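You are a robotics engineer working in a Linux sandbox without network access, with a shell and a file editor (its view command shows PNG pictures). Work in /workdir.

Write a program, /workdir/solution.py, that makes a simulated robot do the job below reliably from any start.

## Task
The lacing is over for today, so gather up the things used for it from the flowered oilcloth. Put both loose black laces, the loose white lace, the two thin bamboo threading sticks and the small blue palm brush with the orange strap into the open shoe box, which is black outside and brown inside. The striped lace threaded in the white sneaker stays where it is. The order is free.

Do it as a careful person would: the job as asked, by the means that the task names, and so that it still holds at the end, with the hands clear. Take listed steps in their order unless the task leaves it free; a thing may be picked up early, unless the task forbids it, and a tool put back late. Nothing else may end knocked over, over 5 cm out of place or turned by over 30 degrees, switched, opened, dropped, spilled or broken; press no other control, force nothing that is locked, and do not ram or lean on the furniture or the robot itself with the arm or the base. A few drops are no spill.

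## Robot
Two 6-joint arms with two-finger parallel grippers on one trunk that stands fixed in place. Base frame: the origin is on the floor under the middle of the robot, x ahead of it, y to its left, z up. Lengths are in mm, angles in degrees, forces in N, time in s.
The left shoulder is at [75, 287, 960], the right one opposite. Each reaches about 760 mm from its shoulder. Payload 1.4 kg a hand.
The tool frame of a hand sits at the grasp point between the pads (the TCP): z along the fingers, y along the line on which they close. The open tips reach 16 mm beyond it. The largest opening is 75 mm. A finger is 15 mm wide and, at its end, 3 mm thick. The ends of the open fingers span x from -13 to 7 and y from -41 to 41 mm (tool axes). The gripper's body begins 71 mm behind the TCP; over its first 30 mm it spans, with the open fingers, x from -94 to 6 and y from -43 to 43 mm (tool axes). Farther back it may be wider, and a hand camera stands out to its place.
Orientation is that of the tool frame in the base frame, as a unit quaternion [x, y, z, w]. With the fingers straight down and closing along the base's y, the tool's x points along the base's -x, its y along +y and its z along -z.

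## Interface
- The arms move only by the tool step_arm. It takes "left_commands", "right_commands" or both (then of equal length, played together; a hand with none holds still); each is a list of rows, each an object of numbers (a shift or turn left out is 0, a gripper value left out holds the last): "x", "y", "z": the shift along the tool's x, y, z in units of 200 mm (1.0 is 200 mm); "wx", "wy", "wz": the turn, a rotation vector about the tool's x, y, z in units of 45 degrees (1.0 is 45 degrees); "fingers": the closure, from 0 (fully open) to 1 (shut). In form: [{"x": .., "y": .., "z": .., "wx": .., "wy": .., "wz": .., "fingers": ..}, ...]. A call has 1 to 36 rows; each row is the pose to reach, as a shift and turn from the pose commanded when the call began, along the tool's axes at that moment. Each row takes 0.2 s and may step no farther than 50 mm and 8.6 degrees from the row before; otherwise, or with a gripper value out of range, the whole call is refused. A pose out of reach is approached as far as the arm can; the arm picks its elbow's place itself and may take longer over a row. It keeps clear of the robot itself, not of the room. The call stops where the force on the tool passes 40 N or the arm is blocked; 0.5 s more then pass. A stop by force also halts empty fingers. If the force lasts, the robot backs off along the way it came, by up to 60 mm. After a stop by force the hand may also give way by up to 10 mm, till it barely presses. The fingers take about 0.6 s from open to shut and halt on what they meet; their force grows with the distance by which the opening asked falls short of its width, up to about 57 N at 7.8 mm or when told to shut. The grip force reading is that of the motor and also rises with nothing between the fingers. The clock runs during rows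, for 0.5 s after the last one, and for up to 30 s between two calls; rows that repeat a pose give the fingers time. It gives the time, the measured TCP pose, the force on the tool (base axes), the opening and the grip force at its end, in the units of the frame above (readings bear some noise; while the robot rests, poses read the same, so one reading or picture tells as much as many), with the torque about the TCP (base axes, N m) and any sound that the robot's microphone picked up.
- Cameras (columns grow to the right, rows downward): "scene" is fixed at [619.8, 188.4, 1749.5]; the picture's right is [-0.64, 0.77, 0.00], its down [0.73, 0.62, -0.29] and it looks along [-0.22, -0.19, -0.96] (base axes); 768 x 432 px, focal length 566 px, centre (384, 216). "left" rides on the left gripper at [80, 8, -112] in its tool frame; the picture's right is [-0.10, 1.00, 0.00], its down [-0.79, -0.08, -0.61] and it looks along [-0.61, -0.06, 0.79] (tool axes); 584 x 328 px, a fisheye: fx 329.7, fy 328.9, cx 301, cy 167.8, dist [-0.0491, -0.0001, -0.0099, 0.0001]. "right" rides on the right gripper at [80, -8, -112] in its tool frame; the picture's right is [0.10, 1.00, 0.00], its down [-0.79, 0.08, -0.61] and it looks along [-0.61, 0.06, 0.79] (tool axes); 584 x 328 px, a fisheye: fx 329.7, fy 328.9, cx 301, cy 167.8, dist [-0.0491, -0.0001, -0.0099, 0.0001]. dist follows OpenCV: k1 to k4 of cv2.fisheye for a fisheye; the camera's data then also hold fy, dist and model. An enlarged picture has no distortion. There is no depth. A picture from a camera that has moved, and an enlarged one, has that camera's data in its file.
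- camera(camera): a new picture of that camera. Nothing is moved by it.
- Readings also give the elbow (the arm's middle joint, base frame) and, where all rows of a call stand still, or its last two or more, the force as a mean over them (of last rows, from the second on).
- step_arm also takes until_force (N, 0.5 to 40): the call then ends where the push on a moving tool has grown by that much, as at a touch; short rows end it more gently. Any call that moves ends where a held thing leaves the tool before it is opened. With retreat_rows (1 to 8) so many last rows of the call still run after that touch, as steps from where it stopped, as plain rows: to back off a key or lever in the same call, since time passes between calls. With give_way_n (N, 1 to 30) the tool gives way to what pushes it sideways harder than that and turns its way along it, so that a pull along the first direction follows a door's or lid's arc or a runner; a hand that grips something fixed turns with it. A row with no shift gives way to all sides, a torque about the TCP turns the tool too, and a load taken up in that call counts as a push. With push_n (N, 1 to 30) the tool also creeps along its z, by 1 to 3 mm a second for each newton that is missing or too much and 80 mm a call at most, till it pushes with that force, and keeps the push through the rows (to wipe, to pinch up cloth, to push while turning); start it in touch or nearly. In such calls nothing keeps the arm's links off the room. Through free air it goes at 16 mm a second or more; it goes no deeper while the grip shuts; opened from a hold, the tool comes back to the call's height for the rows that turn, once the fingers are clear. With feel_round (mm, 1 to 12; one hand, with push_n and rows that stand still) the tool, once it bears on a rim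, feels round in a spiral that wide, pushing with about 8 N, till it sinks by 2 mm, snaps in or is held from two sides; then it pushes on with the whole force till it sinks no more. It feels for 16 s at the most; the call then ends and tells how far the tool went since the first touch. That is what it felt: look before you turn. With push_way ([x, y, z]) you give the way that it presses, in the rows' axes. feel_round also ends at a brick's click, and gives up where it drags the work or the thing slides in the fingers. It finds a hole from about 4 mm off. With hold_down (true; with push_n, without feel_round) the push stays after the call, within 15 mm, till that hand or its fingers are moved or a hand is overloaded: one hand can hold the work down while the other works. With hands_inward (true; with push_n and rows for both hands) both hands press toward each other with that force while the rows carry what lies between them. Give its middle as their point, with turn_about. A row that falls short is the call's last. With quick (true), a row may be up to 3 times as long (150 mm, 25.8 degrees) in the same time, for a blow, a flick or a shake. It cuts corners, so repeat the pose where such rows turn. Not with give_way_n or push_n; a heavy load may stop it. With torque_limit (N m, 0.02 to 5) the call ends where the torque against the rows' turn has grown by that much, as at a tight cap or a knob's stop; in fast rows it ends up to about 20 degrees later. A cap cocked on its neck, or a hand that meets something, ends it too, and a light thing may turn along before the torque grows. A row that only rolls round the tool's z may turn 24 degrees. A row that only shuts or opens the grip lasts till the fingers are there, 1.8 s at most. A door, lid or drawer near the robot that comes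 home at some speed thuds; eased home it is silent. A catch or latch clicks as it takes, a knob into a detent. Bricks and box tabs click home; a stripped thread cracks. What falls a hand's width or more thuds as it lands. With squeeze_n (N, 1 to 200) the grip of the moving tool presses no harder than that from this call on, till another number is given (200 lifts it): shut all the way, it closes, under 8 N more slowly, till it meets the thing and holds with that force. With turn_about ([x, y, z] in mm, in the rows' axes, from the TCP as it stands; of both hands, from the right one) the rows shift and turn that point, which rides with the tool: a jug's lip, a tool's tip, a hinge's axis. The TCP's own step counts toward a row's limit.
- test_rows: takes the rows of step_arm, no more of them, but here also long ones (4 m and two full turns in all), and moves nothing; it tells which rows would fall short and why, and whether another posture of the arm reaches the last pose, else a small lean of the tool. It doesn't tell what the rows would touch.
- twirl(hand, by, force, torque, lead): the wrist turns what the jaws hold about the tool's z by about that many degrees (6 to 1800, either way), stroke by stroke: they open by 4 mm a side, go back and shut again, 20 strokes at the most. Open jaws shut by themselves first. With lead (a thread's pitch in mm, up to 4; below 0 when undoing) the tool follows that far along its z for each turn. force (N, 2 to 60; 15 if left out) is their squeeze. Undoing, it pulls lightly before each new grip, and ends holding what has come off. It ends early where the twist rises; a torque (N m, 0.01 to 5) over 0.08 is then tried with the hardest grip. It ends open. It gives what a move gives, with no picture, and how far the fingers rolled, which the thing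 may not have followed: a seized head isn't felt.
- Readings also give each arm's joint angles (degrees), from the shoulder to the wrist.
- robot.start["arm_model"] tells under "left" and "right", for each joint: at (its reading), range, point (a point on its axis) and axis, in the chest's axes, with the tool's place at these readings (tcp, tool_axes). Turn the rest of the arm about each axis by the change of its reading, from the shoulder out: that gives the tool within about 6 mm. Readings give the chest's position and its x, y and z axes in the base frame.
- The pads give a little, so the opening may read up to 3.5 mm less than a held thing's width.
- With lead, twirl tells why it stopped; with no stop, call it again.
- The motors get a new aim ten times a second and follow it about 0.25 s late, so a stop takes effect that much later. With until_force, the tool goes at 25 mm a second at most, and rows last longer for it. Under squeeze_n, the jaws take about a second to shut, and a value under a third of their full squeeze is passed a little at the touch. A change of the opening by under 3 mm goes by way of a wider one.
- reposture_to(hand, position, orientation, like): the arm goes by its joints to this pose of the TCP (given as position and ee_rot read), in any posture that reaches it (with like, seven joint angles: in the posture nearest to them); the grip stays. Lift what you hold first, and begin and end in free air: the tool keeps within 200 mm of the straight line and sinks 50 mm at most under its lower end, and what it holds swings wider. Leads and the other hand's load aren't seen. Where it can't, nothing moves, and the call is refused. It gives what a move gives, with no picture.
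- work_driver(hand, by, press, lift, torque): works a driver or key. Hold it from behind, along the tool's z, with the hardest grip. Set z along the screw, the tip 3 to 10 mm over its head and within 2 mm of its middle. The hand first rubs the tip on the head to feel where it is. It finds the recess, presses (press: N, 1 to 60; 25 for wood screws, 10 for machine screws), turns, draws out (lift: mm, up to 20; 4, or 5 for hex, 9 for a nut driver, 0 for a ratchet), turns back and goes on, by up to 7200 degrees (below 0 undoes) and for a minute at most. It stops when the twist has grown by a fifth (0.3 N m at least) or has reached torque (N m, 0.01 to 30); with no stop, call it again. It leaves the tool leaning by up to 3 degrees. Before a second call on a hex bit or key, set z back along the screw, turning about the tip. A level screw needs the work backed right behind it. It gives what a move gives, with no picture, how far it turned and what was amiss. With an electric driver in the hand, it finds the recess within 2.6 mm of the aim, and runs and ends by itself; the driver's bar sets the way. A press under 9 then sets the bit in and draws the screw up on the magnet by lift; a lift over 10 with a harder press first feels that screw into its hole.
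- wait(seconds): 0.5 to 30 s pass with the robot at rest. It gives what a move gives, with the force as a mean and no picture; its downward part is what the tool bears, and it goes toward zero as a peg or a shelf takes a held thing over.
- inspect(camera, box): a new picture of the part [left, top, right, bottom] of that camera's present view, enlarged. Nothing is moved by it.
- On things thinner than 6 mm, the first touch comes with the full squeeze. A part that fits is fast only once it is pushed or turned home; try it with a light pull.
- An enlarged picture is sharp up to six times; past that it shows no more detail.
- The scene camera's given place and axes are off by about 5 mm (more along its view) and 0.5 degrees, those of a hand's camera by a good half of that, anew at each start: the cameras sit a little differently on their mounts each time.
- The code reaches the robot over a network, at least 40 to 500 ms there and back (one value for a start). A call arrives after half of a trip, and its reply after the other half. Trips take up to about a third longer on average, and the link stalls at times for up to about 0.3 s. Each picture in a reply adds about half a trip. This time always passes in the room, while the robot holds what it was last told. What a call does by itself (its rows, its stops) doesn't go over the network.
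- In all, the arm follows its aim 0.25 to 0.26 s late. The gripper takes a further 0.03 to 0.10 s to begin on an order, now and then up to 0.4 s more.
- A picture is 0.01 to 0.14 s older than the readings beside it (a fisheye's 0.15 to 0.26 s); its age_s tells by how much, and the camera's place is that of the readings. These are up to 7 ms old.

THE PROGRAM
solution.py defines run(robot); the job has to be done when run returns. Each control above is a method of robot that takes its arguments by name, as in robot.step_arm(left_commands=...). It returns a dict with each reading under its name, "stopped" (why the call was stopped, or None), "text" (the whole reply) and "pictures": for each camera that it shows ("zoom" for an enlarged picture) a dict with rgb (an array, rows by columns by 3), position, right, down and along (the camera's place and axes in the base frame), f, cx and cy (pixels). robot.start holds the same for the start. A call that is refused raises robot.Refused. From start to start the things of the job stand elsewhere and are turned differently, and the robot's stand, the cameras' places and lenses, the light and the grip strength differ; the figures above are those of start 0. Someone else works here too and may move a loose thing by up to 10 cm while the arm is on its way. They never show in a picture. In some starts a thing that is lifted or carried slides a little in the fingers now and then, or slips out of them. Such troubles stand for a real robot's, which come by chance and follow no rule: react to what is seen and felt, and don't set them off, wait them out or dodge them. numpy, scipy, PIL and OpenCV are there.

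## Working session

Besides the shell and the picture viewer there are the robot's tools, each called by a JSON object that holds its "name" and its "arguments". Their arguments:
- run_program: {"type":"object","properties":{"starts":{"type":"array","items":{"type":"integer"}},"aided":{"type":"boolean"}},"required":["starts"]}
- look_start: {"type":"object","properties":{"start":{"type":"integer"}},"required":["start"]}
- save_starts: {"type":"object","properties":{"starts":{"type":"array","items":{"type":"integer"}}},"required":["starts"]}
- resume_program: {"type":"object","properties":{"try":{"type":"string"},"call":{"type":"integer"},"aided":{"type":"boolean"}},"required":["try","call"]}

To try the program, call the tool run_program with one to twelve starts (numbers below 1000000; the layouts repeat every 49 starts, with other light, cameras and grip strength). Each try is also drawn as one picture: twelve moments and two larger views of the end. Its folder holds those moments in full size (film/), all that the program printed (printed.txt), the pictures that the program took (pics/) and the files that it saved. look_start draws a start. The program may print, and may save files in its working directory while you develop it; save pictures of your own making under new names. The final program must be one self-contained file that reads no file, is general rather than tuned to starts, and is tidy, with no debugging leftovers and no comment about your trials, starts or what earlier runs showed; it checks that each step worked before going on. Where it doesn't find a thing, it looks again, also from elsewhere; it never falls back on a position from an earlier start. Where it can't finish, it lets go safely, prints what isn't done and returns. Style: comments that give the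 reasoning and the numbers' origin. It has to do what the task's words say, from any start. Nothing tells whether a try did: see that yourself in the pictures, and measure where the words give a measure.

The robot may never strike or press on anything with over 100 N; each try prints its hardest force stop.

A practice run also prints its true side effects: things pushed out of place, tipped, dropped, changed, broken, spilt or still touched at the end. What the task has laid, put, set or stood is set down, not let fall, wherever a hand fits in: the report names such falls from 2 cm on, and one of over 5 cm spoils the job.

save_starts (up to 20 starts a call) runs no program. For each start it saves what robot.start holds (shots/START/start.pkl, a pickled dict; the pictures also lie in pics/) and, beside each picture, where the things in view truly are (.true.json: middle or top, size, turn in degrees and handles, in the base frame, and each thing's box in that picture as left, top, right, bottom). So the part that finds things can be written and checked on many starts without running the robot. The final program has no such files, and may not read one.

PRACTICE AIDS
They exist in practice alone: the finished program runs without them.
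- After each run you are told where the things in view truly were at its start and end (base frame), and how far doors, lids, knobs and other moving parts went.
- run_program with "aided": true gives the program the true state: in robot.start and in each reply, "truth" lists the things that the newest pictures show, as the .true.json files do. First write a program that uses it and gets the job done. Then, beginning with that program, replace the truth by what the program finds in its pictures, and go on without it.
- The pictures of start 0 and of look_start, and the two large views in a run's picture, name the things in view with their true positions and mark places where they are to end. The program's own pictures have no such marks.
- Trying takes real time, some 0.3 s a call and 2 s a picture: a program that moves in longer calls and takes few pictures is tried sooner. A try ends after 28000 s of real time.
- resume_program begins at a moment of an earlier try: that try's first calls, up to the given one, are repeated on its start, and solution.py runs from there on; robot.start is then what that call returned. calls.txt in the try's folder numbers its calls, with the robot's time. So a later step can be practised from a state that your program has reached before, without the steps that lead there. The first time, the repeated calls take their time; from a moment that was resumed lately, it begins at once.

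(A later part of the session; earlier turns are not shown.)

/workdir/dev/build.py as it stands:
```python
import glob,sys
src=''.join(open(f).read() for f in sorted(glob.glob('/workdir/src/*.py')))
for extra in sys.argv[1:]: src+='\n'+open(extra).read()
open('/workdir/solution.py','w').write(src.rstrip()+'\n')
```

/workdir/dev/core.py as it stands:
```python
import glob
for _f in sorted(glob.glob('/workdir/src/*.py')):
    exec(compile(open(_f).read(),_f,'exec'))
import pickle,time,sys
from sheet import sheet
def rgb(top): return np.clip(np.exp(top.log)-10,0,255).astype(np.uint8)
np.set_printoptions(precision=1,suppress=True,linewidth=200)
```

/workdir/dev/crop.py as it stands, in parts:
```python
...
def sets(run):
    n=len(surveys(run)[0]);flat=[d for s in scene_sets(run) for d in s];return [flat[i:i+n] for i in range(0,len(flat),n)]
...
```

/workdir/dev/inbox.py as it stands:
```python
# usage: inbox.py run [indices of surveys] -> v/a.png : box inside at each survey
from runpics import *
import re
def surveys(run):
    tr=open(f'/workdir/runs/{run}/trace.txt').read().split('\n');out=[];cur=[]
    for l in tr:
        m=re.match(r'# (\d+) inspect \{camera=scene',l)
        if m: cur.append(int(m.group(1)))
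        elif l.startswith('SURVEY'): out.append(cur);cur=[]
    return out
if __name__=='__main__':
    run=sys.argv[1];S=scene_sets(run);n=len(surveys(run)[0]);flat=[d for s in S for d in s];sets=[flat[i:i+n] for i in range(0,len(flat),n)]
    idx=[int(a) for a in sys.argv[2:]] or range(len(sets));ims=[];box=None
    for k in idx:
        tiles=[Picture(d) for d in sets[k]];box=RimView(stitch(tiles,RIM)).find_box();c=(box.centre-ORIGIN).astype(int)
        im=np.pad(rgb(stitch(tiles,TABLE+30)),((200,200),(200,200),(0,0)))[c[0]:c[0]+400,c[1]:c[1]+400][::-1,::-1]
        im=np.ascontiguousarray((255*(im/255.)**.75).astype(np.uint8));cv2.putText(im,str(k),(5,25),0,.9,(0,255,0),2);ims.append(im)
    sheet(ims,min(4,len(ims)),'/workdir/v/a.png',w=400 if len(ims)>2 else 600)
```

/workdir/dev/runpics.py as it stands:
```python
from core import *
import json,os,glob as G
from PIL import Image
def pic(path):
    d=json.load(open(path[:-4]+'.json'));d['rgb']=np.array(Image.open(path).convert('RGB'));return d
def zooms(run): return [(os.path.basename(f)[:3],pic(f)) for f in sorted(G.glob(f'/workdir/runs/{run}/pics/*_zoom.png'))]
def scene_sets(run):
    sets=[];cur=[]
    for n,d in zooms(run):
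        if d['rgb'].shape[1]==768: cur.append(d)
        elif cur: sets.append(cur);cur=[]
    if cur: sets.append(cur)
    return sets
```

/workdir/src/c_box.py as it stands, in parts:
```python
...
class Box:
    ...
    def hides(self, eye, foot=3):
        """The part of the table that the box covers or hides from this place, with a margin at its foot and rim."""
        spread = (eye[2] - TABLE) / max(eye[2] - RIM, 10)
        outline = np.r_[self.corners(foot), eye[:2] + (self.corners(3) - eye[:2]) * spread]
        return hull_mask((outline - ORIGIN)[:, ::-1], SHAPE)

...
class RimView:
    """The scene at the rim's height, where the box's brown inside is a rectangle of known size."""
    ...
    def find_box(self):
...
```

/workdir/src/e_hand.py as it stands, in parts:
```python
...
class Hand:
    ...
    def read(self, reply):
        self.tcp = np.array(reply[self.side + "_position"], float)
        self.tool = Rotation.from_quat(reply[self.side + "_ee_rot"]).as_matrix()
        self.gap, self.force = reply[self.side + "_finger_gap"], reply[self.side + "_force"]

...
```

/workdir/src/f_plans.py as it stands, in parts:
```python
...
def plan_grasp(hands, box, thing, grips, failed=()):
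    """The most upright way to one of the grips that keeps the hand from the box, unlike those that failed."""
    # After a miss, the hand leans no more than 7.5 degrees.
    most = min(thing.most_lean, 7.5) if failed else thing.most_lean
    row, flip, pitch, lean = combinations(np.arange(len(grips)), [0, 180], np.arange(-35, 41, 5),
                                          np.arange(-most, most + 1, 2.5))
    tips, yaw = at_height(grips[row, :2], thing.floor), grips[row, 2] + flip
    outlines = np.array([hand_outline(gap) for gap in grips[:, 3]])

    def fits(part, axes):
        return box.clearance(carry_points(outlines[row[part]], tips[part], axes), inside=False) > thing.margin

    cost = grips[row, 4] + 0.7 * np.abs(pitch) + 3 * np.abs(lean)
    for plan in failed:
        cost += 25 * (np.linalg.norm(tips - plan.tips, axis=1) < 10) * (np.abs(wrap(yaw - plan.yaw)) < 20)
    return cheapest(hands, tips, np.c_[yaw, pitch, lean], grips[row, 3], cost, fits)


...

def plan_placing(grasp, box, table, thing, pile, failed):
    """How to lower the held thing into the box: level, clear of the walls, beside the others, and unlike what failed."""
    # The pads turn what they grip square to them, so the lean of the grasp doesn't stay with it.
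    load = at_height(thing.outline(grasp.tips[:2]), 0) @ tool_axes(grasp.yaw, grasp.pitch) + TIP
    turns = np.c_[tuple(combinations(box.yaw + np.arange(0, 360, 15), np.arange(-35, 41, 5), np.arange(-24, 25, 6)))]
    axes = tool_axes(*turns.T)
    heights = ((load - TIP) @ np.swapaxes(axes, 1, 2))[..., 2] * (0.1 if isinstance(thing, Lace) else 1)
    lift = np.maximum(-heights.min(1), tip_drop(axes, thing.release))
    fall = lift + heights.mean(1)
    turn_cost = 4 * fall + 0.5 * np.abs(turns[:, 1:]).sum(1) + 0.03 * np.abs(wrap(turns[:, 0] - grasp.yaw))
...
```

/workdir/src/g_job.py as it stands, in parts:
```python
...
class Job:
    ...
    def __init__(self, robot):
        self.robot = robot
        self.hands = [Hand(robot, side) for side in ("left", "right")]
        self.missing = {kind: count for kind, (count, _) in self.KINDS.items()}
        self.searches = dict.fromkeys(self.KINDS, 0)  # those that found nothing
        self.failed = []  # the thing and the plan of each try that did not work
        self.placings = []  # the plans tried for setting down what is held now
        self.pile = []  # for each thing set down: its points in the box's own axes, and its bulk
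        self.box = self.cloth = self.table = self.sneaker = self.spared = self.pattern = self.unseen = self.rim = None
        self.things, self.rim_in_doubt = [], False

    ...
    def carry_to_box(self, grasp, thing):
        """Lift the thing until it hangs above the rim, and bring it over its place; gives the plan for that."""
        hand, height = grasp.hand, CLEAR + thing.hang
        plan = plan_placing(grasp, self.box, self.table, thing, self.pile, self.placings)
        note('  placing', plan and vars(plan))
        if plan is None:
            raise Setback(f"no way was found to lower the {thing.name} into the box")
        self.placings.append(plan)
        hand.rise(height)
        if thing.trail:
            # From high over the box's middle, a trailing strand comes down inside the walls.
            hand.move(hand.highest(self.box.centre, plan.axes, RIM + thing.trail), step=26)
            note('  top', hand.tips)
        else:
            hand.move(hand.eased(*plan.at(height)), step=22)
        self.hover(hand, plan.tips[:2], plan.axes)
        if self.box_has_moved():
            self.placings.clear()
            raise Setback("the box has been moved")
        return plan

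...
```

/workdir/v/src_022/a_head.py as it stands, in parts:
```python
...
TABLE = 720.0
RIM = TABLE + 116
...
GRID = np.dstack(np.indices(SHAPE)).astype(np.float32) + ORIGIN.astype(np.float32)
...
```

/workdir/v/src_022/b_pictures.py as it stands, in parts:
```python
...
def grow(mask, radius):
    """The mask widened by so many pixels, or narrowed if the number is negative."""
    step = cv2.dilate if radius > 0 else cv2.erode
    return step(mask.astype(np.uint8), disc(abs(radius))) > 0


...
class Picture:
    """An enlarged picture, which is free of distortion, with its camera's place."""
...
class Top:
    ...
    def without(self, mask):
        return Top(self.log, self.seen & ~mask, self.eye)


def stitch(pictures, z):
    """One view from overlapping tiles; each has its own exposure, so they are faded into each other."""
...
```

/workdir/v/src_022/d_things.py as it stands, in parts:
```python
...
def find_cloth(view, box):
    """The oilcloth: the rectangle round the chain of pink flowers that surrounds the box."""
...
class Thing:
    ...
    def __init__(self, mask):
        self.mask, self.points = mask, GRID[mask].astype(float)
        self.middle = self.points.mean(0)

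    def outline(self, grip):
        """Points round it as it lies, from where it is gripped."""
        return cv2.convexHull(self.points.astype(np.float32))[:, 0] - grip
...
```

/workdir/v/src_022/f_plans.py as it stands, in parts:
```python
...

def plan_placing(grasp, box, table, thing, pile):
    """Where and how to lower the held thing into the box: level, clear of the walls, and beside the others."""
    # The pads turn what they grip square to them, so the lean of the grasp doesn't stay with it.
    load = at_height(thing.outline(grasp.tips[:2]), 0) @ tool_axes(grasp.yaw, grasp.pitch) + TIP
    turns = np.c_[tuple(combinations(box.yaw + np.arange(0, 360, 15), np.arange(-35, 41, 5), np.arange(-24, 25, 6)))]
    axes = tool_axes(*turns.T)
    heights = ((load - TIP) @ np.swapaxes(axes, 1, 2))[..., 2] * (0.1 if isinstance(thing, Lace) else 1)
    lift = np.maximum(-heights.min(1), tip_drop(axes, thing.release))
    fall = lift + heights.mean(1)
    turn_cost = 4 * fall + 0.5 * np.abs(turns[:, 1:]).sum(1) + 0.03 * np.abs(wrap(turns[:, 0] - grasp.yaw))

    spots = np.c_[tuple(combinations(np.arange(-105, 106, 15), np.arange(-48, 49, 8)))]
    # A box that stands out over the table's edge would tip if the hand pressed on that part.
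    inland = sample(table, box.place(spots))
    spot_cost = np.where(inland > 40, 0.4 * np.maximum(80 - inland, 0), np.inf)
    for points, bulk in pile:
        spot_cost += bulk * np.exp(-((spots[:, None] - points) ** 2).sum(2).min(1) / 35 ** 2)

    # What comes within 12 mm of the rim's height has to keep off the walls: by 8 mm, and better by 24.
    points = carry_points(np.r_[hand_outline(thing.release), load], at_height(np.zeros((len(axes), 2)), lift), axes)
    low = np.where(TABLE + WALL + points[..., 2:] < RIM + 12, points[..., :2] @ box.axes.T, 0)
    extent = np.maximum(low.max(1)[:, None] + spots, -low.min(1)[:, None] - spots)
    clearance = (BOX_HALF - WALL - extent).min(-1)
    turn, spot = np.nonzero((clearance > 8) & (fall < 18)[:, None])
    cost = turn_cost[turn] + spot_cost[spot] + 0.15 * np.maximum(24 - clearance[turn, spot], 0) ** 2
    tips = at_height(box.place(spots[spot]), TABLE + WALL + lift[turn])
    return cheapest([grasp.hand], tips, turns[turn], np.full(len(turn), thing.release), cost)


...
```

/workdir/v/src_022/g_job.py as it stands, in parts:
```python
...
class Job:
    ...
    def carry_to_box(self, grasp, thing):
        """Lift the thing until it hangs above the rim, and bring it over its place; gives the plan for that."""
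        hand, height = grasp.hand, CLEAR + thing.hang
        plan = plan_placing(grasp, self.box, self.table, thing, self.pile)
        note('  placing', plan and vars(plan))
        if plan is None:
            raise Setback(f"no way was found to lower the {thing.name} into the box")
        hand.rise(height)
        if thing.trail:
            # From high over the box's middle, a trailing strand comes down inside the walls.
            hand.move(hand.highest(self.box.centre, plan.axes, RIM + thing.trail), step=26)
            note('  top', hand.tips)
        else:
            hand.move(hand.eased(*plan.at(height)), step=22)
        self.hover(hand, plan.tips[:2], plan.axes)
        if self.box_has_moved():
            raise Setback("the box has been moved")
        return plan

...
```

```bash
cd /workdir; python3 - <<'E'
def sub(f,a,b):
    s=open(f).read(); assert s.count(a)==1,(f,a,s.count(a)); open(f,'w').write(s.replace(a,b))
sub('src/g_job.py','''        self.placings = []  # the plans tried for setting down what is held now
''','')
sub('src/g_job.py','''            self.placings.clear()
            raise''','''            raise''')
sub('src/g_job.py','''        self.placings.clear()
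''','')
sub('src/g_job.py','self.pile, self.placings)','self.pile)')
sub('src/g_job.py','self.placings.append(plan)','thing.placings.append(plan)')
sub('src/f_plans.py','thing, pile, failed):','thing, pile):')
sub('src/f_plans.py','''    """How to lower the held thing into the box: level, clear of the walls, beside the others, and unlike what failed."""''','''    """Where and how to lower the held thing into the box: level, clear of the walls, and beside the others."""''')
sub('src/f_plans.py','''    for plan in failed:
        turn_cost +=''','''    # In an attitude that has failed, the camera may have seen too little cloth, or the wrist met its stop.
    for plan in thing.placings:
        turn_cost +=''')
sub('src/d_things.py','''        self.middle = self.points.mean(0)

''','''        self.middle = self.points.mean(0)
        self.placings = []  # the plans that were tried for setting it down

''')
E
ls shots/23/pics; cat dev/layout.py | head -30
```

```text
000_left.json
000_left.png
000_left.true.json
000_right.json
000_right.png
000_right.true.json
000_scene.json
000_scene.png
000_scene.true.json
import json,pickle,numpy as np,cv2,sys
def truth(i):
    T={}
    for c in ['scene','left','right']:
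        for t in json.load(open(f'/workdir/shots/{i}/pics/000_{c}.true.json'))['things']:
            T[(t['name'],tuple(t['centre']))]=t
    return list(T.values())
def rect(t):
    a=np.radians(t['yaw']);u=np.array([np.cos(a),np.sin(a)]);v=np.array([-u[1],u[0]]);c=np.array(t['centre'][:2]);s=t['size']
    return np.array([c+sx*u*s[0]/2+sy*v*s[1]/2 for sx,sy in[(1,1),(1,-1),(-1,-1),(-1,1)]])
if __name__=='__main__':
  ims=[]
  for i in range(40):
    im=np.full((300,400,3),255,np.uint8)
    P=lambda p:(int((400-p[1])/2*16),int((780-p[0])/2*16))
    T=truth(i)
    box=[t for t in T if t['name']=='shoe box'][0]; B=rect(box).astype(np.float32)
    s=f'{i:2d} size {box["size"]}'
    for t in T:
        pts=rect(t) if 'size' in t else np.array(t['corners'])[:,:2]
        col={'shoe box':(0,80,160),'black lace':(0,0,0),'white lace':(160,160,160),'blue palm brush':(255,0,0)}.get(t['name'],(0,160,0))
        cv2.polylines(im,[np.array([P(p) for p in pts])],True,col,1,cv2.LINE_AA,4)
        if 'stick' in t['name']:
            a=(pts[0]+pts[1])/2;b=(pts[2]+pts[3])/2
            s+=f" {t['name'][:6]} {t['size']} d(ends,mid)="+str([int(-cv2.pointPolygonTest(B,tuple(map(float,q)),True)) for q in (a,(a+b)/2,b)])+f" tilt {t['tilt']} {t['foot_top_z']}"
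    print(s)
    cv2.putText(im,str(i),(5,20),0,0.6,(0,0,255),1); cv2.rectangle(im,(0,0),(399,299),(200,200,200))
    ims.append(im)
  for k in range(2):
    cv2.imwrite(f'/workdir/v/lay{k}.png',np.vstack([np.hstack(ims[k*20+r*4:k*20+r*4+4]) for r in range(5)]))
```

View /workdir/shots/23/pics/000_scene.png

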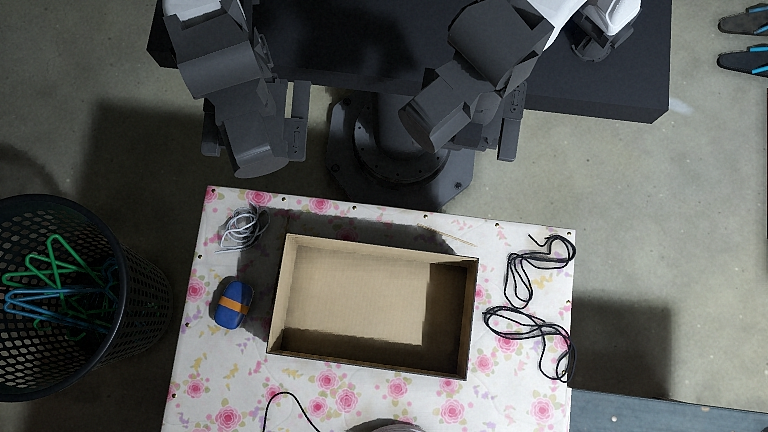

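```bash
cd /workdir/dev; python3 fake.py 25 3 2>&1 | cut -c1-400; python3 build.py x_log.py
```

```text
25 | blue  c4 p5 l0 >c5 z724 | black c38 p0 l0 >c44 z727 top1236 | black c38 p0 l0 >c51 z727 top1236 | bambo c22 p0 l8 >c90 z731 | short c0 p0 l0 >c71 z729 | tails 72 72 57 v+, 38 28 28 v+, 39 38 24 v+, 28 24 70 v+,
 3 | blue  c59 p-35 l8 >c56 z727 | black c38 p0 l0 >c14 z724 top1236 | black c38 p0 l0 >c22 z724 top1236 | bambo c0 p0 l0 >c26 z723 | short RAKE | tails 24 24 31 v+, 54 57 38 v+, 24 24 24 v+, 39 39 39 v+,
```

{"name": "run_program", "arguments": {"starts": [25,23,37,38,39,49,51,53,54,56,60,65]}}

```text
start 25: the program ran to its end; ended at 694 s after 355 calls; force stops 0; side effects: none; picture: runs/023_start25/film.png
truly, at the start (base frame, mm): black lace middle [370.0, 271.0, 725.0]; shoe box middle [447.0, -25.0, 778.0], turned -5.0 degrees; black lace middle [495.0, 275.0, 725.0]; bamboo lacing stick middle [410.0, -165.0, 722.0], turned -180.0 degrees; short bamboo stick middle [388.0, 159.0, 722.0], turned -173.0 degrees; white lace middle [369.0, -253.0, 727.0]; blue palm brush middle [530.0, -284.0, 734.0], turned 5.0 degrees
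truly, at the end (base frame, mm): black lace middle [351.0, -52.0, 733.0]; shoe box middle [447.0, -25.0, 778.0], turned -5.0 degrees; black lace middle [509.0, -59.0, 736.0]; bamboo lacing stick middle [446.0, 27.0, 726.0], turned 175.0 degrees; short bamboo stick middle [357.0, -53.0, 726.0], turned -140.0 degrees; white lace middle [544.0, -38.0, 731.0]; blue palm brush middle [443.0, -23.0, 738.0], turned -4.0 degrees
All six things are in the box.

start 23: the program ran to its end; ended at 657 s after 423 calls; force stops 0; side effects: none; picture: runs/023_start23/film.png
truly, at the start (base frame, mm): black lace middle [420.0, 271.0, 725.0]; shoe box middle [532.0, -4.0, 778.0], turned 89.0 degrees; black lace middle [545.0, 275.0, 725.0]; bamboo lacing stick middle [469.0, -182.0, 722.0], turned -2.0 degrees; short bamboo stick middle [388.0, 108.0, 722.0], turned 76.0 degrees; white lace middle [419.0, -253.0, 727.0]; blue palm brush middle [557.0, -246.0, 734.0], turned 165.0 degrees
truly, at the end (base frame, mm): black lace middle [540.0, -90.0, 739.0]; shoe box middle [531.0, -4.0, 778.0], turned 89.0 degrees; black lace middle [549.0, 47.0, 734.0]; bamboo lacing stick middle [582.0, -2.0, 731.0], turned 106.0 degrees; short bamboo stick middle [528.0, 50.0, 726.0], turned 43.0 degrees; white lace middle [504.0, 95.0, 730.0]; blue palm brush middle [509.0, -42.0, 738.0], turned 99.0 degrees
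All six things are in the box.

start 37: the program ran to its end; ended at 557 s after 381 calls; force stops 1, the hardest at 40 N; side effects: none; picture: runs/023_start37/film.png
truly, at the start (base frame, mm): black lace middle [320.0, 221.0, 725.0]; shoe box middle [375.0, -40.0, 778.0], turned 1.0 degrees; black lace middle [445.0, 225.0, 725.0]; bamboo lacing stick middle [323.0, -228.0, 722.0], turned 14.0 degrees; short bamboo stick middle [351.0, 92.0, 722.0], turned 177.0 degrees; white lace middle [319.0, -302.0, 727.0]; blue palm brush middle [543.0, -327.0, 735.0], turned 11.0 degrees
truly, at the end (base frame, mm): black lace middle [460.0, -46.0, 729.0]; shoe box middle [375.0, -40.0, 778.0], turned 1.0 degrees; black lace middle [461.0, -48.0, 737.0]; bamboo lacing stick middle [415.0, 14.0, 726.0], turned 2.0 degrees; short bamboo stick middle [444.0, -93.0, 733.0], turned 178.0 degrees; white lace middle [283.0, -35.0, 733.0]; blue palm brush middle [375.0, -39.0, 738.0], turned 1.0 degrees
Trying again: the left arm stopped: stopped in row 4 (left hand): the force on the tool passed its limit at 40 N (the readings are from after the stop); the commanded pose is now the measured one.
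All six things are in the box.

start 38: the program ran to its end; ended at 954 s after 389 calls; force stops 0; side effects: white lace on the floor; black lace on the floor; picture: runs/023_start38/film.png
truly, at the start (base frame, mm): black lace middle [370.0, 271.0, 725.0]; shoe box middle [415.0, 10.0, 778.0], turned 180.0 degrees; black lace middle [495.0, 275.0, 725.0]; bamboo lacing stick middle [389.0, -171.0, 722.0], turned -162.0 degrees; short bamboo stick middle [380.0, 156.0, 722.0], turned -141.0 degrees; white lace middle [369.0, -253.0, 727.0]; blue palm brush middle [538.0, -277.0, 734.0], turned 105.0 degrees
truly, at the end (base frame, mm): black lace middle [231.0, 415.0, 6.0]; shoe box middle [415.0, 10.0, 778.0], turned -180.0 degrees; black lace middle [481.0, 58.0, 734.0]; bamboo lacing stick middle [487.0, -9.0, 726.0], turned -43.0 degrees; short bamboo stick middle [461.0, -45.0, 726.0], turned 179.0 degrees; white lace middle [187.0, -455.0, 9.0]; blue palm brush middle [402.0, 13.0, 738.0], turned 1.0 degrees
Trying again: the right arm stopped: stopped in row 2 (right hand): the held thing left the tool; the commanded pose is now the measured one.
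Trying again: the left arm stopped: stopped in row 2 (left hand): the held thing left the tool; the commanded pose is now the measured one.
Not known to be in the box: 1 x white lace, 1 x black lace

start 39: the program ran to its end; ended at 681 s after 353 calls; force stops 0; side effects: none; picture: runs/023_start39/film.png
truly, at the start (base frame, mm): black lace middle [420.0, 271.0, 725.0]; shoe box middle [465.0, 10.0, 778.0], turned -180.0 degrees; black lace middle [545.0, 275.0, 725.0]; bamboo lacing stick middle [483.0, -155.0, 722.0], turned 13.0 degrees; short bamboo stick middle [448.0, 166.0, 722.0], turned -134.0 degrees; white lace middle [419.0, -252.0, 727.0]; blue palm brush middle [550.0, -225.0, 734.0], turned 114.0 degrees
truly, at the end (base frame, mm): black lace middle [514.0, 15.0, 735.0]; shoe box middle [462.0, 10.0, 778.0], turned 180.0 degrees; black lace middle [533.0, -8.0, 738.0]; bamboo lacing stick middle [489.0, 51.0, 726.0], turned -15.0 degrees; short bamboo stick middle [526.0, -59.0, 729.0], turned -157.0 degrees; white lace middle [499.0, 1.0, 730.0]; blue palm brush middle [419.0, -21.0, 738.0], turned 90.0 degrees
Trying again: the bamboo stick has been moved.
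All six things are in the box.

start 49: the program ran to its end; ended at 709 s after 376 calls; force stops 0; side effects: black lace on the floor; picture: runs/023_start49/film.png
truly, at the start (base frame, mm): black lace middle [420.0, 271.0, 725.0]; shoe box middle [465.0, 10.0, 778.0], turned -180.0 degrees; black lace middle [545.0, 275.0, 725.0]; bamboo lacing stick middle [514.0, -224.0, 722.0], turned 94.0 degrees; short bamboo stick middle [419.0, 143.0, 722.0], turned 23.0 degrees; white lace middle [419.0, -252.0, 727.0]; blue palm brush middle [603.0, -239.0, 735.0], turned 65.0 degrees
truly, at the end (base frame, mm): black lace middle [213.0, 443.0, 5.0]; shoe box middle [465.0, 10.0, 778.0], turned -180.0 degrees; black lace middle [400.0, 4.0, 741.0]; bamboo lacing stick middle [510.0, 6.0, 742.0], turned 152.0 degrees; short bamboo stick middle [547.0, 52.0, 726.0], turned -150.0 degrees; white lace middle [389.0, -33.0, 730.0]; blue palm brush middle [436.0, 48.0, 738.0], turned 103.0 degrees
Trying again: the left arm stopped: stopped in row 2 (left hand): the held thing left the tool; the commanded pose is now the measured one.
Not known to be in the box: 1 x black lace

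start 51: the program ran to its end; ended at 640 s after 402 calls; force stops 0; side effects: none; picture: runs/023_start51/film.png
truly, at the start (base frame, mm): black lace middle [370.0, 271.0, 725.0]; shoe box middle [442.0, -37.0, 778.0], turned 1.0 degrees; black lace middle [495.0, 275.0, 725.0]; bamboo lacing stick middle [388.0, -159.0, 722.0], turned -6.0 degrees; short bamboo stick middle [342.0, 174.0, 722.0], turned 35.0 degrees; white lace middle [369.0, -253.0, 727.0]; blue palm brush middle [525.0, -246.0, 734.0], turned 159.0 degrees
truly, at the end (base frame, mm): black lace middle [368.0, -10.0, 732.0]; shoe box middle [442.0, -37.0, 778.0], turned 1.0 degrees; black lace middle [368.0, -27.0, 739.0]; bamboo lacing stick middle [413.0, 14.0, 735.0], turned 1.0 degrees; short bamboo stick middle [364.0, -63.0, 738.0], turned 43.0 degrees; white lace middle [360.0, -58.0, 730.0]; blue palm brush middle [458.0, -37.0, 738.0], turned -179.0 degrees
Trying again: the blue palm brush has been moved.
All six things are in the box.

start 53: the program ran to its end; ended at 912 s after 512 calls; force stops 0; side effects: none; picture: runs/023_start53/film.png
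truly, at the start (base frame, mm): black lace middle [370.0, 271.0, 725.0]; shoe box middle [414.0, 4.0, 778.0], turned 95.0 degrees; black lace middle [495.0, 275.0, 725.0]; bamboo lacing stick middle [445.0, -194.0, 722.0], turned -9.0 degrees; short bamboo stick middle [380.0, 175.0, 722.0], turned -180.0 degrees; white lace middle [369.0, -253.0, 727.0]; blue palm brush middle [444.0, -290.0, 734.0], turned 81.0 degrees
truly, at the end (base frame, mm): black lace middle [390.0, -85.0, 731.0]; shoe box middle [414.0, 4.0, 778.0], turned 94.0 degrees; black lace middle [391.0, -65.0, 737.0]; bamboo lacing stick middle [471.0, -17.0, 726.0], turned -86.0 degrees; short bamboo stick middle [383.0, -89.0, 740.0], turned -127.0 degrees; white lace middle [423.0, -31.0, 730.0]; blue palm brush middle [412.0, 22.0, 743.0], turned 93.0 degrees
Trying again: the black lace has been moved.
Trying again: the black lace has been moved.
Trying again: the black lace has been moved.
Trying again: the black lace has been moved.
Trying again: the black lace has been moved.
Not known to be in the box: 1 x black lace

start 54: the program ran to its end; ended at 648 s after 396 calls; force stops 0; side effects: none; picture: runs/023_start54/film.png
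truly, at the start (base frame, mm): black lace middle [370.0, 221.0, 725.0]; shoe box middle [415.0, -40.0, 778.0], turned 180.0 degrees; black lace middle [495.0, 225.0, 725.0]; bamboo lacing stick middle [484.0, -258.0, 722.0], turned -180.0 degrees; short bamboo stick middle [424.0, 84.0, 722.0], turned -180.0 degrees; white lace middle [369.0, -303.0, 727.0]; blue palm brush middle [503.0, -350.0, 734.0], turned 80.0 degrees
truly, at the end (base frame, mm): black lace middle [466.0, -39.0, 734.0]; shoe box middle [415.0, -40.0, 778.0], turned 180.0 degrees; black lace middle [461.0, -57.0, 742.0]; bamboo lacing stick middle [399.0, -9.0, 726.0], turned -177.0 degrees; short bamboo stick middle [445.0, -83.0, 736.0], turned -141.0 degrees; white lace middle [441.0, -36.0, 730.0]; blue palm brush middle [371.0, -70.0, 738.0], turned 90.0 degrees
Trying again: the blue palm brush has been moved.
Trying again: something is in the right hand's way.
All six things are in the box.

start 56: the program ran to its end; ended at 583 s after 386 calls; force stops 0; side effects: none; picture: runs/023_start56/film.png
truly, at the start (base frame, mm): black lace middle [420.0, 271.0, 725.0]; shoe box middle [480.0, -6.0, 778.0], turned 174.0 degrees; black lace middle [545.0, 275.0, 725.0]; bamboo lacing stick middle [582.0, -125.0, 722.0], turned 4.0 degrees; short bamboo stick middle [443.0, 160.0, 722.0], turned 147.0 degrees; white lace middle [419.0, -252.0, 727.0]; blue palm brush middle [518.0, -223.0, 734.0], turned -164.0 degrees
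truly, at the end (base frame, mm): black lace middle [521.0, 8.0, 731.0]; shoe box middle [480.0, -6.0, 778.0], turned 174.0 degrees; black lace middle [525.0, 27.0, 732.0]; bamboo lacing stick middle [513.0, 32.0, 736.0], turned 1.0 degrees; short bamboo stick middle [487.0, -58.0, 726.0], turned 172.0 degrees; white lace middle [554.0, -39.0, 731.0]; blue palm brush middle [420.0, -2.0, 738.0], turned 175.0 degrees
All six things are in the box.

start 60: the program ran to its end; ended at 519 s after 337 calls; force stops 0; side effects: none; picture: runs/023_start60/film.png
truly, at the start (base frame, mm): black lace middle [420.0, 321.0, 725.0]; shoe box middle [490.0, 35.0, 778.0], turned -167.0 degrees; black lace middle [545.0, 325.0, 725.0]; bamboo lacing stick middle [466.0, -138.0, 722.0], turned -10.0 degrees; short bamboo stick middle [544.0, 201.0, 722.0], turned -4.0 degrees; white lace middle [419.0, -202.0, 727.0]; blue palm brush middle [672.0, -238.0, 734.0], turned 89.0 degrees
truly, at the end (base frame, mm): black lace middle [409.0, 34.0, 733.0]; shoe box middle [490.0, 35.0, 778.0], turned -167.0 degrees; black lace middle [421.0, -4.0, 744.0]; bamboo lacing stick middle [477.0, 103.0, 726.0], turned -2.0 degrees; short bamboo stick middle [556.0, 103.0, 726.0], turned -6.0 degrees; white lace middle [444.0, -17.0, 731.0]; blue palm brush middle [507.0, -4.0, 738.0], turned -29.0 degrees
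All six things are in the box.

start 65: the program ran to its end; ended at 743 s after 443 calls; force stops 0; side effects: none; picture: runs/023_start65/film.png
truly, at the start (base frame, mm): black lace middle [420.0, 271.0, 725.0]; shoe box middle [524.0, 8.0, 778.0], turned 92.0 degrees; black lace middle [545.0, 275.0, 725.0]; bamboo lacing stick middle [460.0, -165.0, 722.0], turned -180.0 degrees; short bamboo stick middle [430.0, 175.0, 722.0], turned -180.0 degrees; white lace middle [419.0, -252.0, 727.0]; blue palm brush middle [510.0, -284.0, 734.0], turned 69.0 degrees
truly, at the end (base frame, mm): black lace middle [541.0, 95.0, 730.0]; shoe box middle [524.0, 8.0, 778.0], turned 92.0 degrees; black lace middle [564.0, 71.0, 734.0]; bamboo lacing stick middle [573.0, -11.0, 736.0], turned -75.0 degrees; short bamboo stick middle [497.0, 81.0, 729.0], turned 90.0 degrees; white lace middle [528.0, 2.0, 729.0]; blue palm brush middle [513.0, -29.0, 746.0], turned -87.0 degrees
All six things are in the box.
```

```bash
cd /workdir; for r in 38 49; do echo == $r; grep -n -B4 -A7 '^! .*left the tool' runs/023_start$r/trace.txt | grep -v inspect | cut -c1-190 | head -28; done
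```

```text
== 38
277-# 187 t=279.2 r 1 d [ 0.1 -0.2  2.5] -> (384.2 -256.4 737.1) F (-3.3 0.5 4.1) gap 75 0.1 
278-# 188 t=280.0 r 1 d [-0.2  0.   2.5] -> (384.2 -256.4 737) F (-3 0.2 4.3) gap 75 0.1 
279-  down True [ 382.4 -247.6  721.8] [ 381.7 -247.5  720. ] 721.6
280-# 189 t=284.9 r 5 d [-0.3  0.   4. ] -> (387 -256 737.3) F (2.8 0.6 -1) gap 6.6 17.3 {squeeze_n=20}
281:! 189 stopped in row 2 (right hand): the held thing left the tool; the commanded pose is now the measured one (stopped in row 2 (right hand): the held thing left the tool; the commanded 
282-~ r [0. 0. 0.] [0. 0. 0.] at [ 387.  -256.   737.3]
283-SETBACK the right arm stopped: stopped in row 2 (right hand): the held thing left the tool; the commanded pose is now the measured one
284-# 190 t=288.8 r 16 d [  15.4    1.  -178.2] -> (384.4 -255 910.3) F (-1 0.5 -2.3) gap 5.4 21 
285-~ r [-2.6  1.  -5.9] [-0.2  0.6  0.1] at [ 384.4 -255.   910.3]
286-# 191 t=293.6 r 21 d [  88.1 -255.2  -93.1] -> (190.3 -434 1011.1) F (1.3 0.3 -2.7) gap 5.4 21.4 
287-~ r [ 0.8  3.1 -4. ] [0.5 0.2 0.1] at [ 190.3 -434.  1011.1]
--
402-# 247 t=465.3 l 1 d [-0.4  0.2  2.5] -> (360.1 266.6 734.9) F (-5 -0.6 5.4) gap 61.5 0.1 
403-# 248 t=466.2 l 1 d [-0.  -0.   2.5] -> (360.1 266.7 734.8) F (-4.8 -0.4 6.6) gap 61.5 0.1 
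404-  down True [360.8 277.1 716.9] [361.5 276.7 720. ] 716.67
405-# 249 t=470.4 l 5 d [-0.  -0.1  4. ] -> (361.8 266.5 735.7) F (1.1 0 1) gap 8.1 0.2 {squeeze_n=20}
406:! 249 stopped in row 2 (left hand): the held thing left the tool; the commanded pose is now the measured one (stopped in row 2 (left hand): the held thing left the tool; the commanded po
407-~ l [0. 0. 0.] [0. 0. 0.] at [361.8 266.5 735.7]
408-SETBACK the left arm stopped: stopped in row 2 (left hand): the held thing left the tool; the commanded pose is now the measured one
409-# 250 t=474.5 l 17 d [  -0.1    2.8 -183.2] -> (360.2 266.9 911.9) F (1.6 0.5 -2.7) gap 4.5 22.7 
410-~ l [-1.6  0.4 -7. ] [0.2 0.8 0. ] at [360.2 266.9 911.9]
411-# 251 t=479.6 l 22 d [231.8  -1.7 -99.1] -> (186.8 419.3 1012.9) F (1 -0.8 -0.9) gap 4.5 21.9 
412-~ l [-0.4  0.3 -5. ] [-0.2  0.2 -0.6] at [ 186.8  419.3 1012.9]
== 49
380-# 259 t=376.3 l 1 d [-0.   0.1  2.5] -> (414.2 271.5 735.2) F (-3.4 0.6 3.5) gap 61.2 0 
381-# 260 t=377.0 l 1 d [-0.   0.1  2.5] -> (414.1 271.4 735) F (-4.5 0 4.8) gap 61 0 
382-  down True [406.  266.5 723.2] [407.1 266.3 720. ] 722.97
383-# 261 t=381.8 l 5 d [-0.   0.1  4. ] -> (416.8 272.4 735.6) F (-0.8 -0.5 1) gap 7 0.5 {squeeze_n=20}
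384:! 261 stopped in row 2 (left hand): the held thing left the tool; the commanded pose is now the measured one (stopped in row 2 (left hand): the held thing left the tool; the commanded po
385-~ l [0. 0. 0.] [0. 0. 0.] at [416.8 272.4 735.6]
386-SETBACK the left arm stopped: stopped in row 2 (left hand): the held thing left the tool; the commanded pose is now the measured one
387-# 262 t=385.6 l 16 d [   2.8   -2.6 -177.2] -> (415.2 272.2 906.2) F (0.9 -0.2 -1.4) gap 4.4 23.4 
388-~ l [-1.6 -0.2 -6.6] [ 0.1  0.5 -0.1] at [415.2 272.2 906.2]
389-# 263 t=390.6 l 22 d [272.9 -38.  -94.2] -> (196.3 433.9 1006.4) F (0.2 0.1 -1.1) gap 4.4 23.2 
390-~ l [ 0.3 -0.5 -5.4] [-0.2  0.  -0.6] at [ 196.3  433.9 1006.4]
```

```bash
cd /workdir; grep -n 'FETCH\|SETBACK\|things\|SURVEY\|  view\|tails' runs/023_start53/trace.txt | cut -c1-250 | head -70
```

```text
12:SURVEY box [423.2   2.3] 94.35
13:  things ((blue palm brush [ 454.  -292.6] 3702 True 86 0) (white lace [ 379.8 -254.4] 1910 True 0 0) (black lace [484.  250.1] 3418 True 0 0) (black lace [366.5 274.9] 2724 True 0 0) (black lace [ 606.7 -455.8] 2257 True 0 0) (bamboo stick [390.3
14:FETCH white lace [ 379.8 -254.4] {hand=right tips=[ 382.6 -253.7  720. ] gap=75 cost=24.29 yaw=330 pitch=0 lean=0 floor=720} None
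91:SURVEY box [423.2   2.4] 94.39
92:  things ((blue palm brush [ 454.2 -292.8] 3722 True 87 0) (black lace [483.9 250. ] 3419 True 0 0) (black lace [366.5 275. ] 2723 True 0 0) (black lace [ 606.8 -455.7] 2390 True 0 0) (bamboo stick [390.3 173.4] 337 True 110 94.56))
97:  tails ()
98:FETCH blue palm brush [ 454.2 -292.8] {hand=right tips=[ 454.2 -292.8  720. ] gap=75 cost=0 yaw=81.67 pitch=0 lean=0 floor=720} None
184:SURVEY box [423.3   2.2] 94.32
185:  things ((black lace [484. 250.] 3412 True 0 0) (black lace [366.5 274.9] 2725 True 0 0) (black lace [ 606.9 -455.8] 2389 True 0 0) (bamboo stick [390.3 173.4] 337 True 110 94.63))
186:FETCH black lace [366.5 274.9] {hand=left tips=[374.4 272.6 720. ] gap=75 cost=38.89 yaw=330 pitch=0 lean=0 floor=720} None
267:SURVEY box [423.5   1.9] 94.5
268:  things ((black lace [494.9 252.4] 2817 True 0 0) (black lace [ 606.7 -455.7] 2409 True 0 0) (bamboo stick [390.5 173.4] 340 True 111 94.97))
273:  tails ()
274:FETCH black lace [494.9 252.4] {hand=left tips=[501.9 263.  720. ] gap=75 cost=54.15 yaw=75 pitch=0 lean=0 floor=720} None
352:SURVEY box [423.3   2.2] 94.33
353:  things ((black lace [ 606.8 -455.8] 2391 True 0 0) (bamboo stick [390.3 173.4] 337 True 110 94.68))
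358:  tails ()
359:FETCH black lace [ 606.8 -455.8] {hand=right tips=[ 618.8 -451.8  720. ] gap=75 cost=47.86 yaw=0 pitch=25 lean=0 floor=722.54} None
374:SETBACK the black lace has been moved
386:SURVEY box [423.6   2.1] 94.45
387:  things ((black lace [ 606.7 -455.7] 2407 True 0 0) (bamboo stick [390.3 173.4] 337 True 110 94.75))
392:  tails ()
393:FETCH black lace [ 606.7 -455.7] {hand=right tips=[ 615.6 -456.2  720. ] gap=75 cost=48.98 yaw=330 pitch=25 lean=0 floor=722.54} None
408:SETBACK the black lace has been moved
420:SURVEY box [423.5   2.1] 94.42
421:  things ((black lace [ 606.6 -455.7] 2405 True 0 0) (bamboo stick [390.5 173.4] 340 True 111 95.01))
426:  tails ()
427:FETCH bamboo stick [390.5 173.4] None ({hand=left tips=[390.5 160.6 720. ] gap=0 cost=35 yaw=0.2 pitch=0 lean=-35 floor=721.72} [-0.2 50.8])
479:SURVEY box [423.5   2. ] 94.49
480:  things ((black lace [ 606.7 -455.7] 2417 True 0 0) (bamboo stick [390.9 216.8] 338 True 110 94.03))
481:FETCH bamboo stick [390.9 216.8] {hand=left tips=[390.9 216.8 720. ] gap=18 cost=0 yaw=0.65 pitch=0 lean=0 floor=720} None
561:SURVEY box [423.6   2.1] 94.39
562:  things ((black lace [ 606.7 -455.6] 2398 True 0 0))
563:  view [390.5 173.4 720. ] 0.2 {hand=left tips=[390.5 219.4 906.8] gap=75 cost=7.42 yaw=90 pitch=-30 lean=0 floor=909.84}
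568:  things ()
569:  view [ 437.4 -177.8  720. ] 184.39 {hand=right tips=[ 437.4 -165.   912. ] gap=75 cost=4.86 yaw=90 pitch=-20 lean=0 floor=914.04}
577:  things ((white lace [ 472.1 -375.9] 942 True 0 0) (bamboo stick [ 450.  -195.7] 522 True 171 104.29))
578:FETCH bamboo stick [ 450.  -195.7] {hand=right tips=[ 473.6 -199.8  720. ] gap=18 cost=12 yaw=350.18 pitch=0 lean=0 floor=720} None
656:SURVEY box [423.3   2.3] 94.32
657:  things ((black lace [ 606.7 -455.6] 2406 True 0 0))
658:FETCH black lace [ 606.7 -455.6] {hand=right tips=[ 592.6 -466.9  720. ] gap=75 cost=64 yaw=225 pitch=-15 lean=0 floor=721.55} None
674:SETBACK the black lace has been moved
686:SURVEY box [423.3   2.3] 94.34
687:  things ((black lace [ 606.7 -455.7] 2396 True 0 0))
692:  tails ()
693:FETCH black lace [ 606.7 -455.7] {hand=right tips=[ 625.3 -451.9  720. ] gap=75 cost=60.61 yaw=30 pitch=30 lean=0 floor=723} None
707:SETBACK the black lace has been moved
719:SURVEY box [423.3   2.3] 94.33
720:  things ((black lace [ 606.7 -455.6] 2400 True 0 0))
725:  tails ()
726:FETCH black lace [ 606.7 -455.6] {hand=right tips=[ 628.  -461.3  720. ] gap=48 cost=63.63 yaw=345 pitch=25 lean=0 floor=722.54} None
743:SETBACK the black lace has been moved
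755:SURVEY box [423.3   2.3] 94.35
756:  things ((black lace [ 606.5 -455.6] 2408 True 0 0))
761:  tails ()
762:  view [ 606.5 -455.6  720. ] 0 {hand=right tips=[ 573.5 -426.1  907.2] gap=75 cost=10.44 yaw=90 pitch=-25 lean=-10 floor=916.78}
767:  view [ 606.7 -455.6  720. ] 0 {hand=right tips=[ 573.7 -426.1  907.2] gap=75 cost=10.44 yaw=90 pitch=-25 lean=-10 floor=916.78}
771:  view [ 436.9 -177.7  720. ] 184.35 {hand=right tips=[ 436.9 -164.8  912. ] gap=75 cost=4.85 yaw=90 pitch=-20 lean=0 floor=914.04}
776:  things ((white lace [ 468.8 -380.2] 971 True 0 0))
777:  view [309.2 -86.6 720. ] 94.35 {hand=left tips=[263.2 -86.6 906.8] gap=75 cost=8.5 yaw=180 pitch=-30 lean=0 floor=909.84}
786:  things ()
787:  view [297.1  72.9 720. ] 94.35 {hand=left tips=[309.5  76.3 912. ] gap=75 cost=6.48 yaw=15 pitch=-20 lean=0 floor=914.04}
793:  view [537.4  91.2 720. ] 94.35 {hand=left tips=[528.5 129.3 908.4] gap=75 cost=26.25 yaw=225 pitch=-10 lean=10 floor=916.45}
799:  things ()
800:  view [549.5 -68.3 720. ] 94.35 {hand=right tips=[ 568.9 -121.2  904. ] gap=75 cost=26.55 yaw=255 pitch=-30 lean=-10 floor=913.99}
809:  things ()
810:  view [409.6 182.3 720. ] 184.35 {hand=left tips=[409.6 169.4 912. ] gap=75 cost=4.85 yaw=270 pitch=-20 lean=0 floor=914.04}
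818:  things ()
819:  view [631.4 241.6 720. ] 0 {hand=left tips=[598.4 271.1 907.2] gap=75 cost=10.44 yaw=90 pitch=-25 lean=-10 floor=916.78}
825:  things ()
```

```bash
cd /workdir/dev; cat crop.py | head -50; cat core.py; cat data.py | head -40
```

```text
# crop.py run survey x y z [half] -> also hand zooms given after
from runpics import *
from inbox import surveys
def sets(run):
    n=len(surveys(run)[0]);flat=[d for s in scene_sets(run) for d in s];return [flat[i:i+n] for i in range(0,len(flat),n)]
def crop(top,xy,half=100,k=3):
    c=(np.array(xy)-ORIGIN).astype(int)+200;im=np.pad(rgb(top),((200,200),(200,200),(0,0)))[c[0]-half:c[0]+half,c[1]-half:c[1]+half][::-1,::-1]
    return cv2.resize(np.ascontiguousarray(im),None,fx=k,fy=k,interpolation=cv2.INTER_CUBIC)
def handpics(run):
    D=pickle.load(open(f'/workdir/runs/{run}/dump.pkl','rb'));Z=[d for n,d in zooms(run) if d['rgb'].shape[1]!=768];out=[]
    for (n,side,pos,ax,tips,axes,gap,c,y),d in zip(D,Z):
        p=Picture(d);tool=axes;p.position,p.axes=pos,ax;tcp=tips-axes@TIP
        for part in (finger_outline(gap,-1),finger_outline(gap,1),block((-94,-70,-75),(7,70,-55))):
            p.usable&=~grow(hull_mask(p.project(tcp+part@tool.T),p.usable.shape),12)
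        out.append((n,p,tips,Box(c,y),d['rgb']))
    return out
import glob
for _f in sorted(glob.glob('/workdir/src/*.py')):
    exec(compile(open(_f).read(),_f,'exec'))
import pickle,time,sys
from sheet import sheet
def rgb(top): return np.clip(np.exp(top.log)-10,0,255).astype(np.uint8)
np.set_printoptions(precision=1,suppress=True,linewidth=200)
from core import *
import os,json
from layout import truth
def get(run):
    f=f'/workdir/v/cache_{run}.pkl'
    if os.path.exists(f): return pickle.load(open(f,'rb'))
    D=pickle.load(open(f'/workdir/runs/{run}/log.pkl','rb'))
    pics=[Picture(t) for t in D['tiles']];box=find_box(stitch(pics,RIM));top=stitch(pics,TABLE);pat=top.without(box.hides(top.eye)).pattern()
    H=[];err={'left':np.zeros(6),'right':np.zeros(6)}
    for side,tcp,tool,gap,z in D['hand']+D['tips']:
        p=Picture(z)
        for part in (finger_outline(gap, -1), finger_outline(gap, 1), block((-94, -70, -75), (7, 70, -55))):
            p.usable &= ~grow(hull_mask(p.project(tcp + part @ tool.T), p.usable.shape), 12)
        t=time.time();e=locate(p,tcp,err[side],pat,box);print(run,side,tcp,e,round(time.time()-t,1))
        if e is not None: err[side]=e
        H.append((side,z,p.position,p.axes,p.usable))
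    out=(D,box.centre,box.yaw,H);pickle.dump(out,open(f,'wb'));return out
def load(run):
    D,c,y,H=get(run);box=Box(c,y);pics=[Picture(t) for t in D['tiles']];HP=[]
    for side,z,pos,ax,us in H:
        p=Picture(z);p.position,p.axes,p.usable=pos,ax,us;HP.append(p)
    T=truth(int(run.split('start')[1]));off=c-[t for t in T if t['name']=='shoe box'][0]['centre'][:2]
    return pics,box,HP,T,off
RUNS=[f'008_start{i}' for i in (1,4,7,9,10,13,23,24)]
if __name__=='__main__':
    ims=[]
    for run in RUNS:
        pics,box,HP,T,off=load(run);top=stitch(pics,TABLE)
        ims.append(rgb(top)[50:600,50:910])
        v=np.zeros(SHAPE+(3,),np.uint8)
        for p in HP[:4][::-1]:
            t=p.top().without(box.hides(p.position));v[t.seen]=rgb(t)[t.seen]
        ims.append(v[50:600,50:910])
    sheet(ims[:8],2,'/workdir/v/a.png',w=760);sheet(ims[8:],2,'/workdir/v/b.png',w=760)
```

```bash
cd /workdir/dev; cat > t27.py <<'E'
from crop import *
run='023_start53'
tiles=[Picture(d) for d in sets(run)[0]]
b=RimView(stitch(tiles,RIM)).find_box()
view=stitch(tiles,TABLE).without(b.hides(tiles[0].position))
cl=find_cloth(view,b)
im=np.clip(np.exp(view.log)-10,0,255).astype(np.uint8)[...,::-1].copy()
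pattern=view.pattern()
bright = view.light > np.percentile(view.light[view.seen], 90) - 0.7
flowers = grow(grow((pattern[..., 0] > 0.025) & (pattern[..., 1] < 0.005) & bright & grow(view.seen, -4), -1), 1)
im[flowers]=(0,255,0)
im[cl&~grow(cl,-1)]=(0,0,255)
cv2.imwrite('/workdir/v/a.png',im[::-1,::-1])
print(GRID[cl].min(0),GRID[cl].max(0))
E
python3 t27.py
```

```text
[ 305. -480.] [849. 340.]
```

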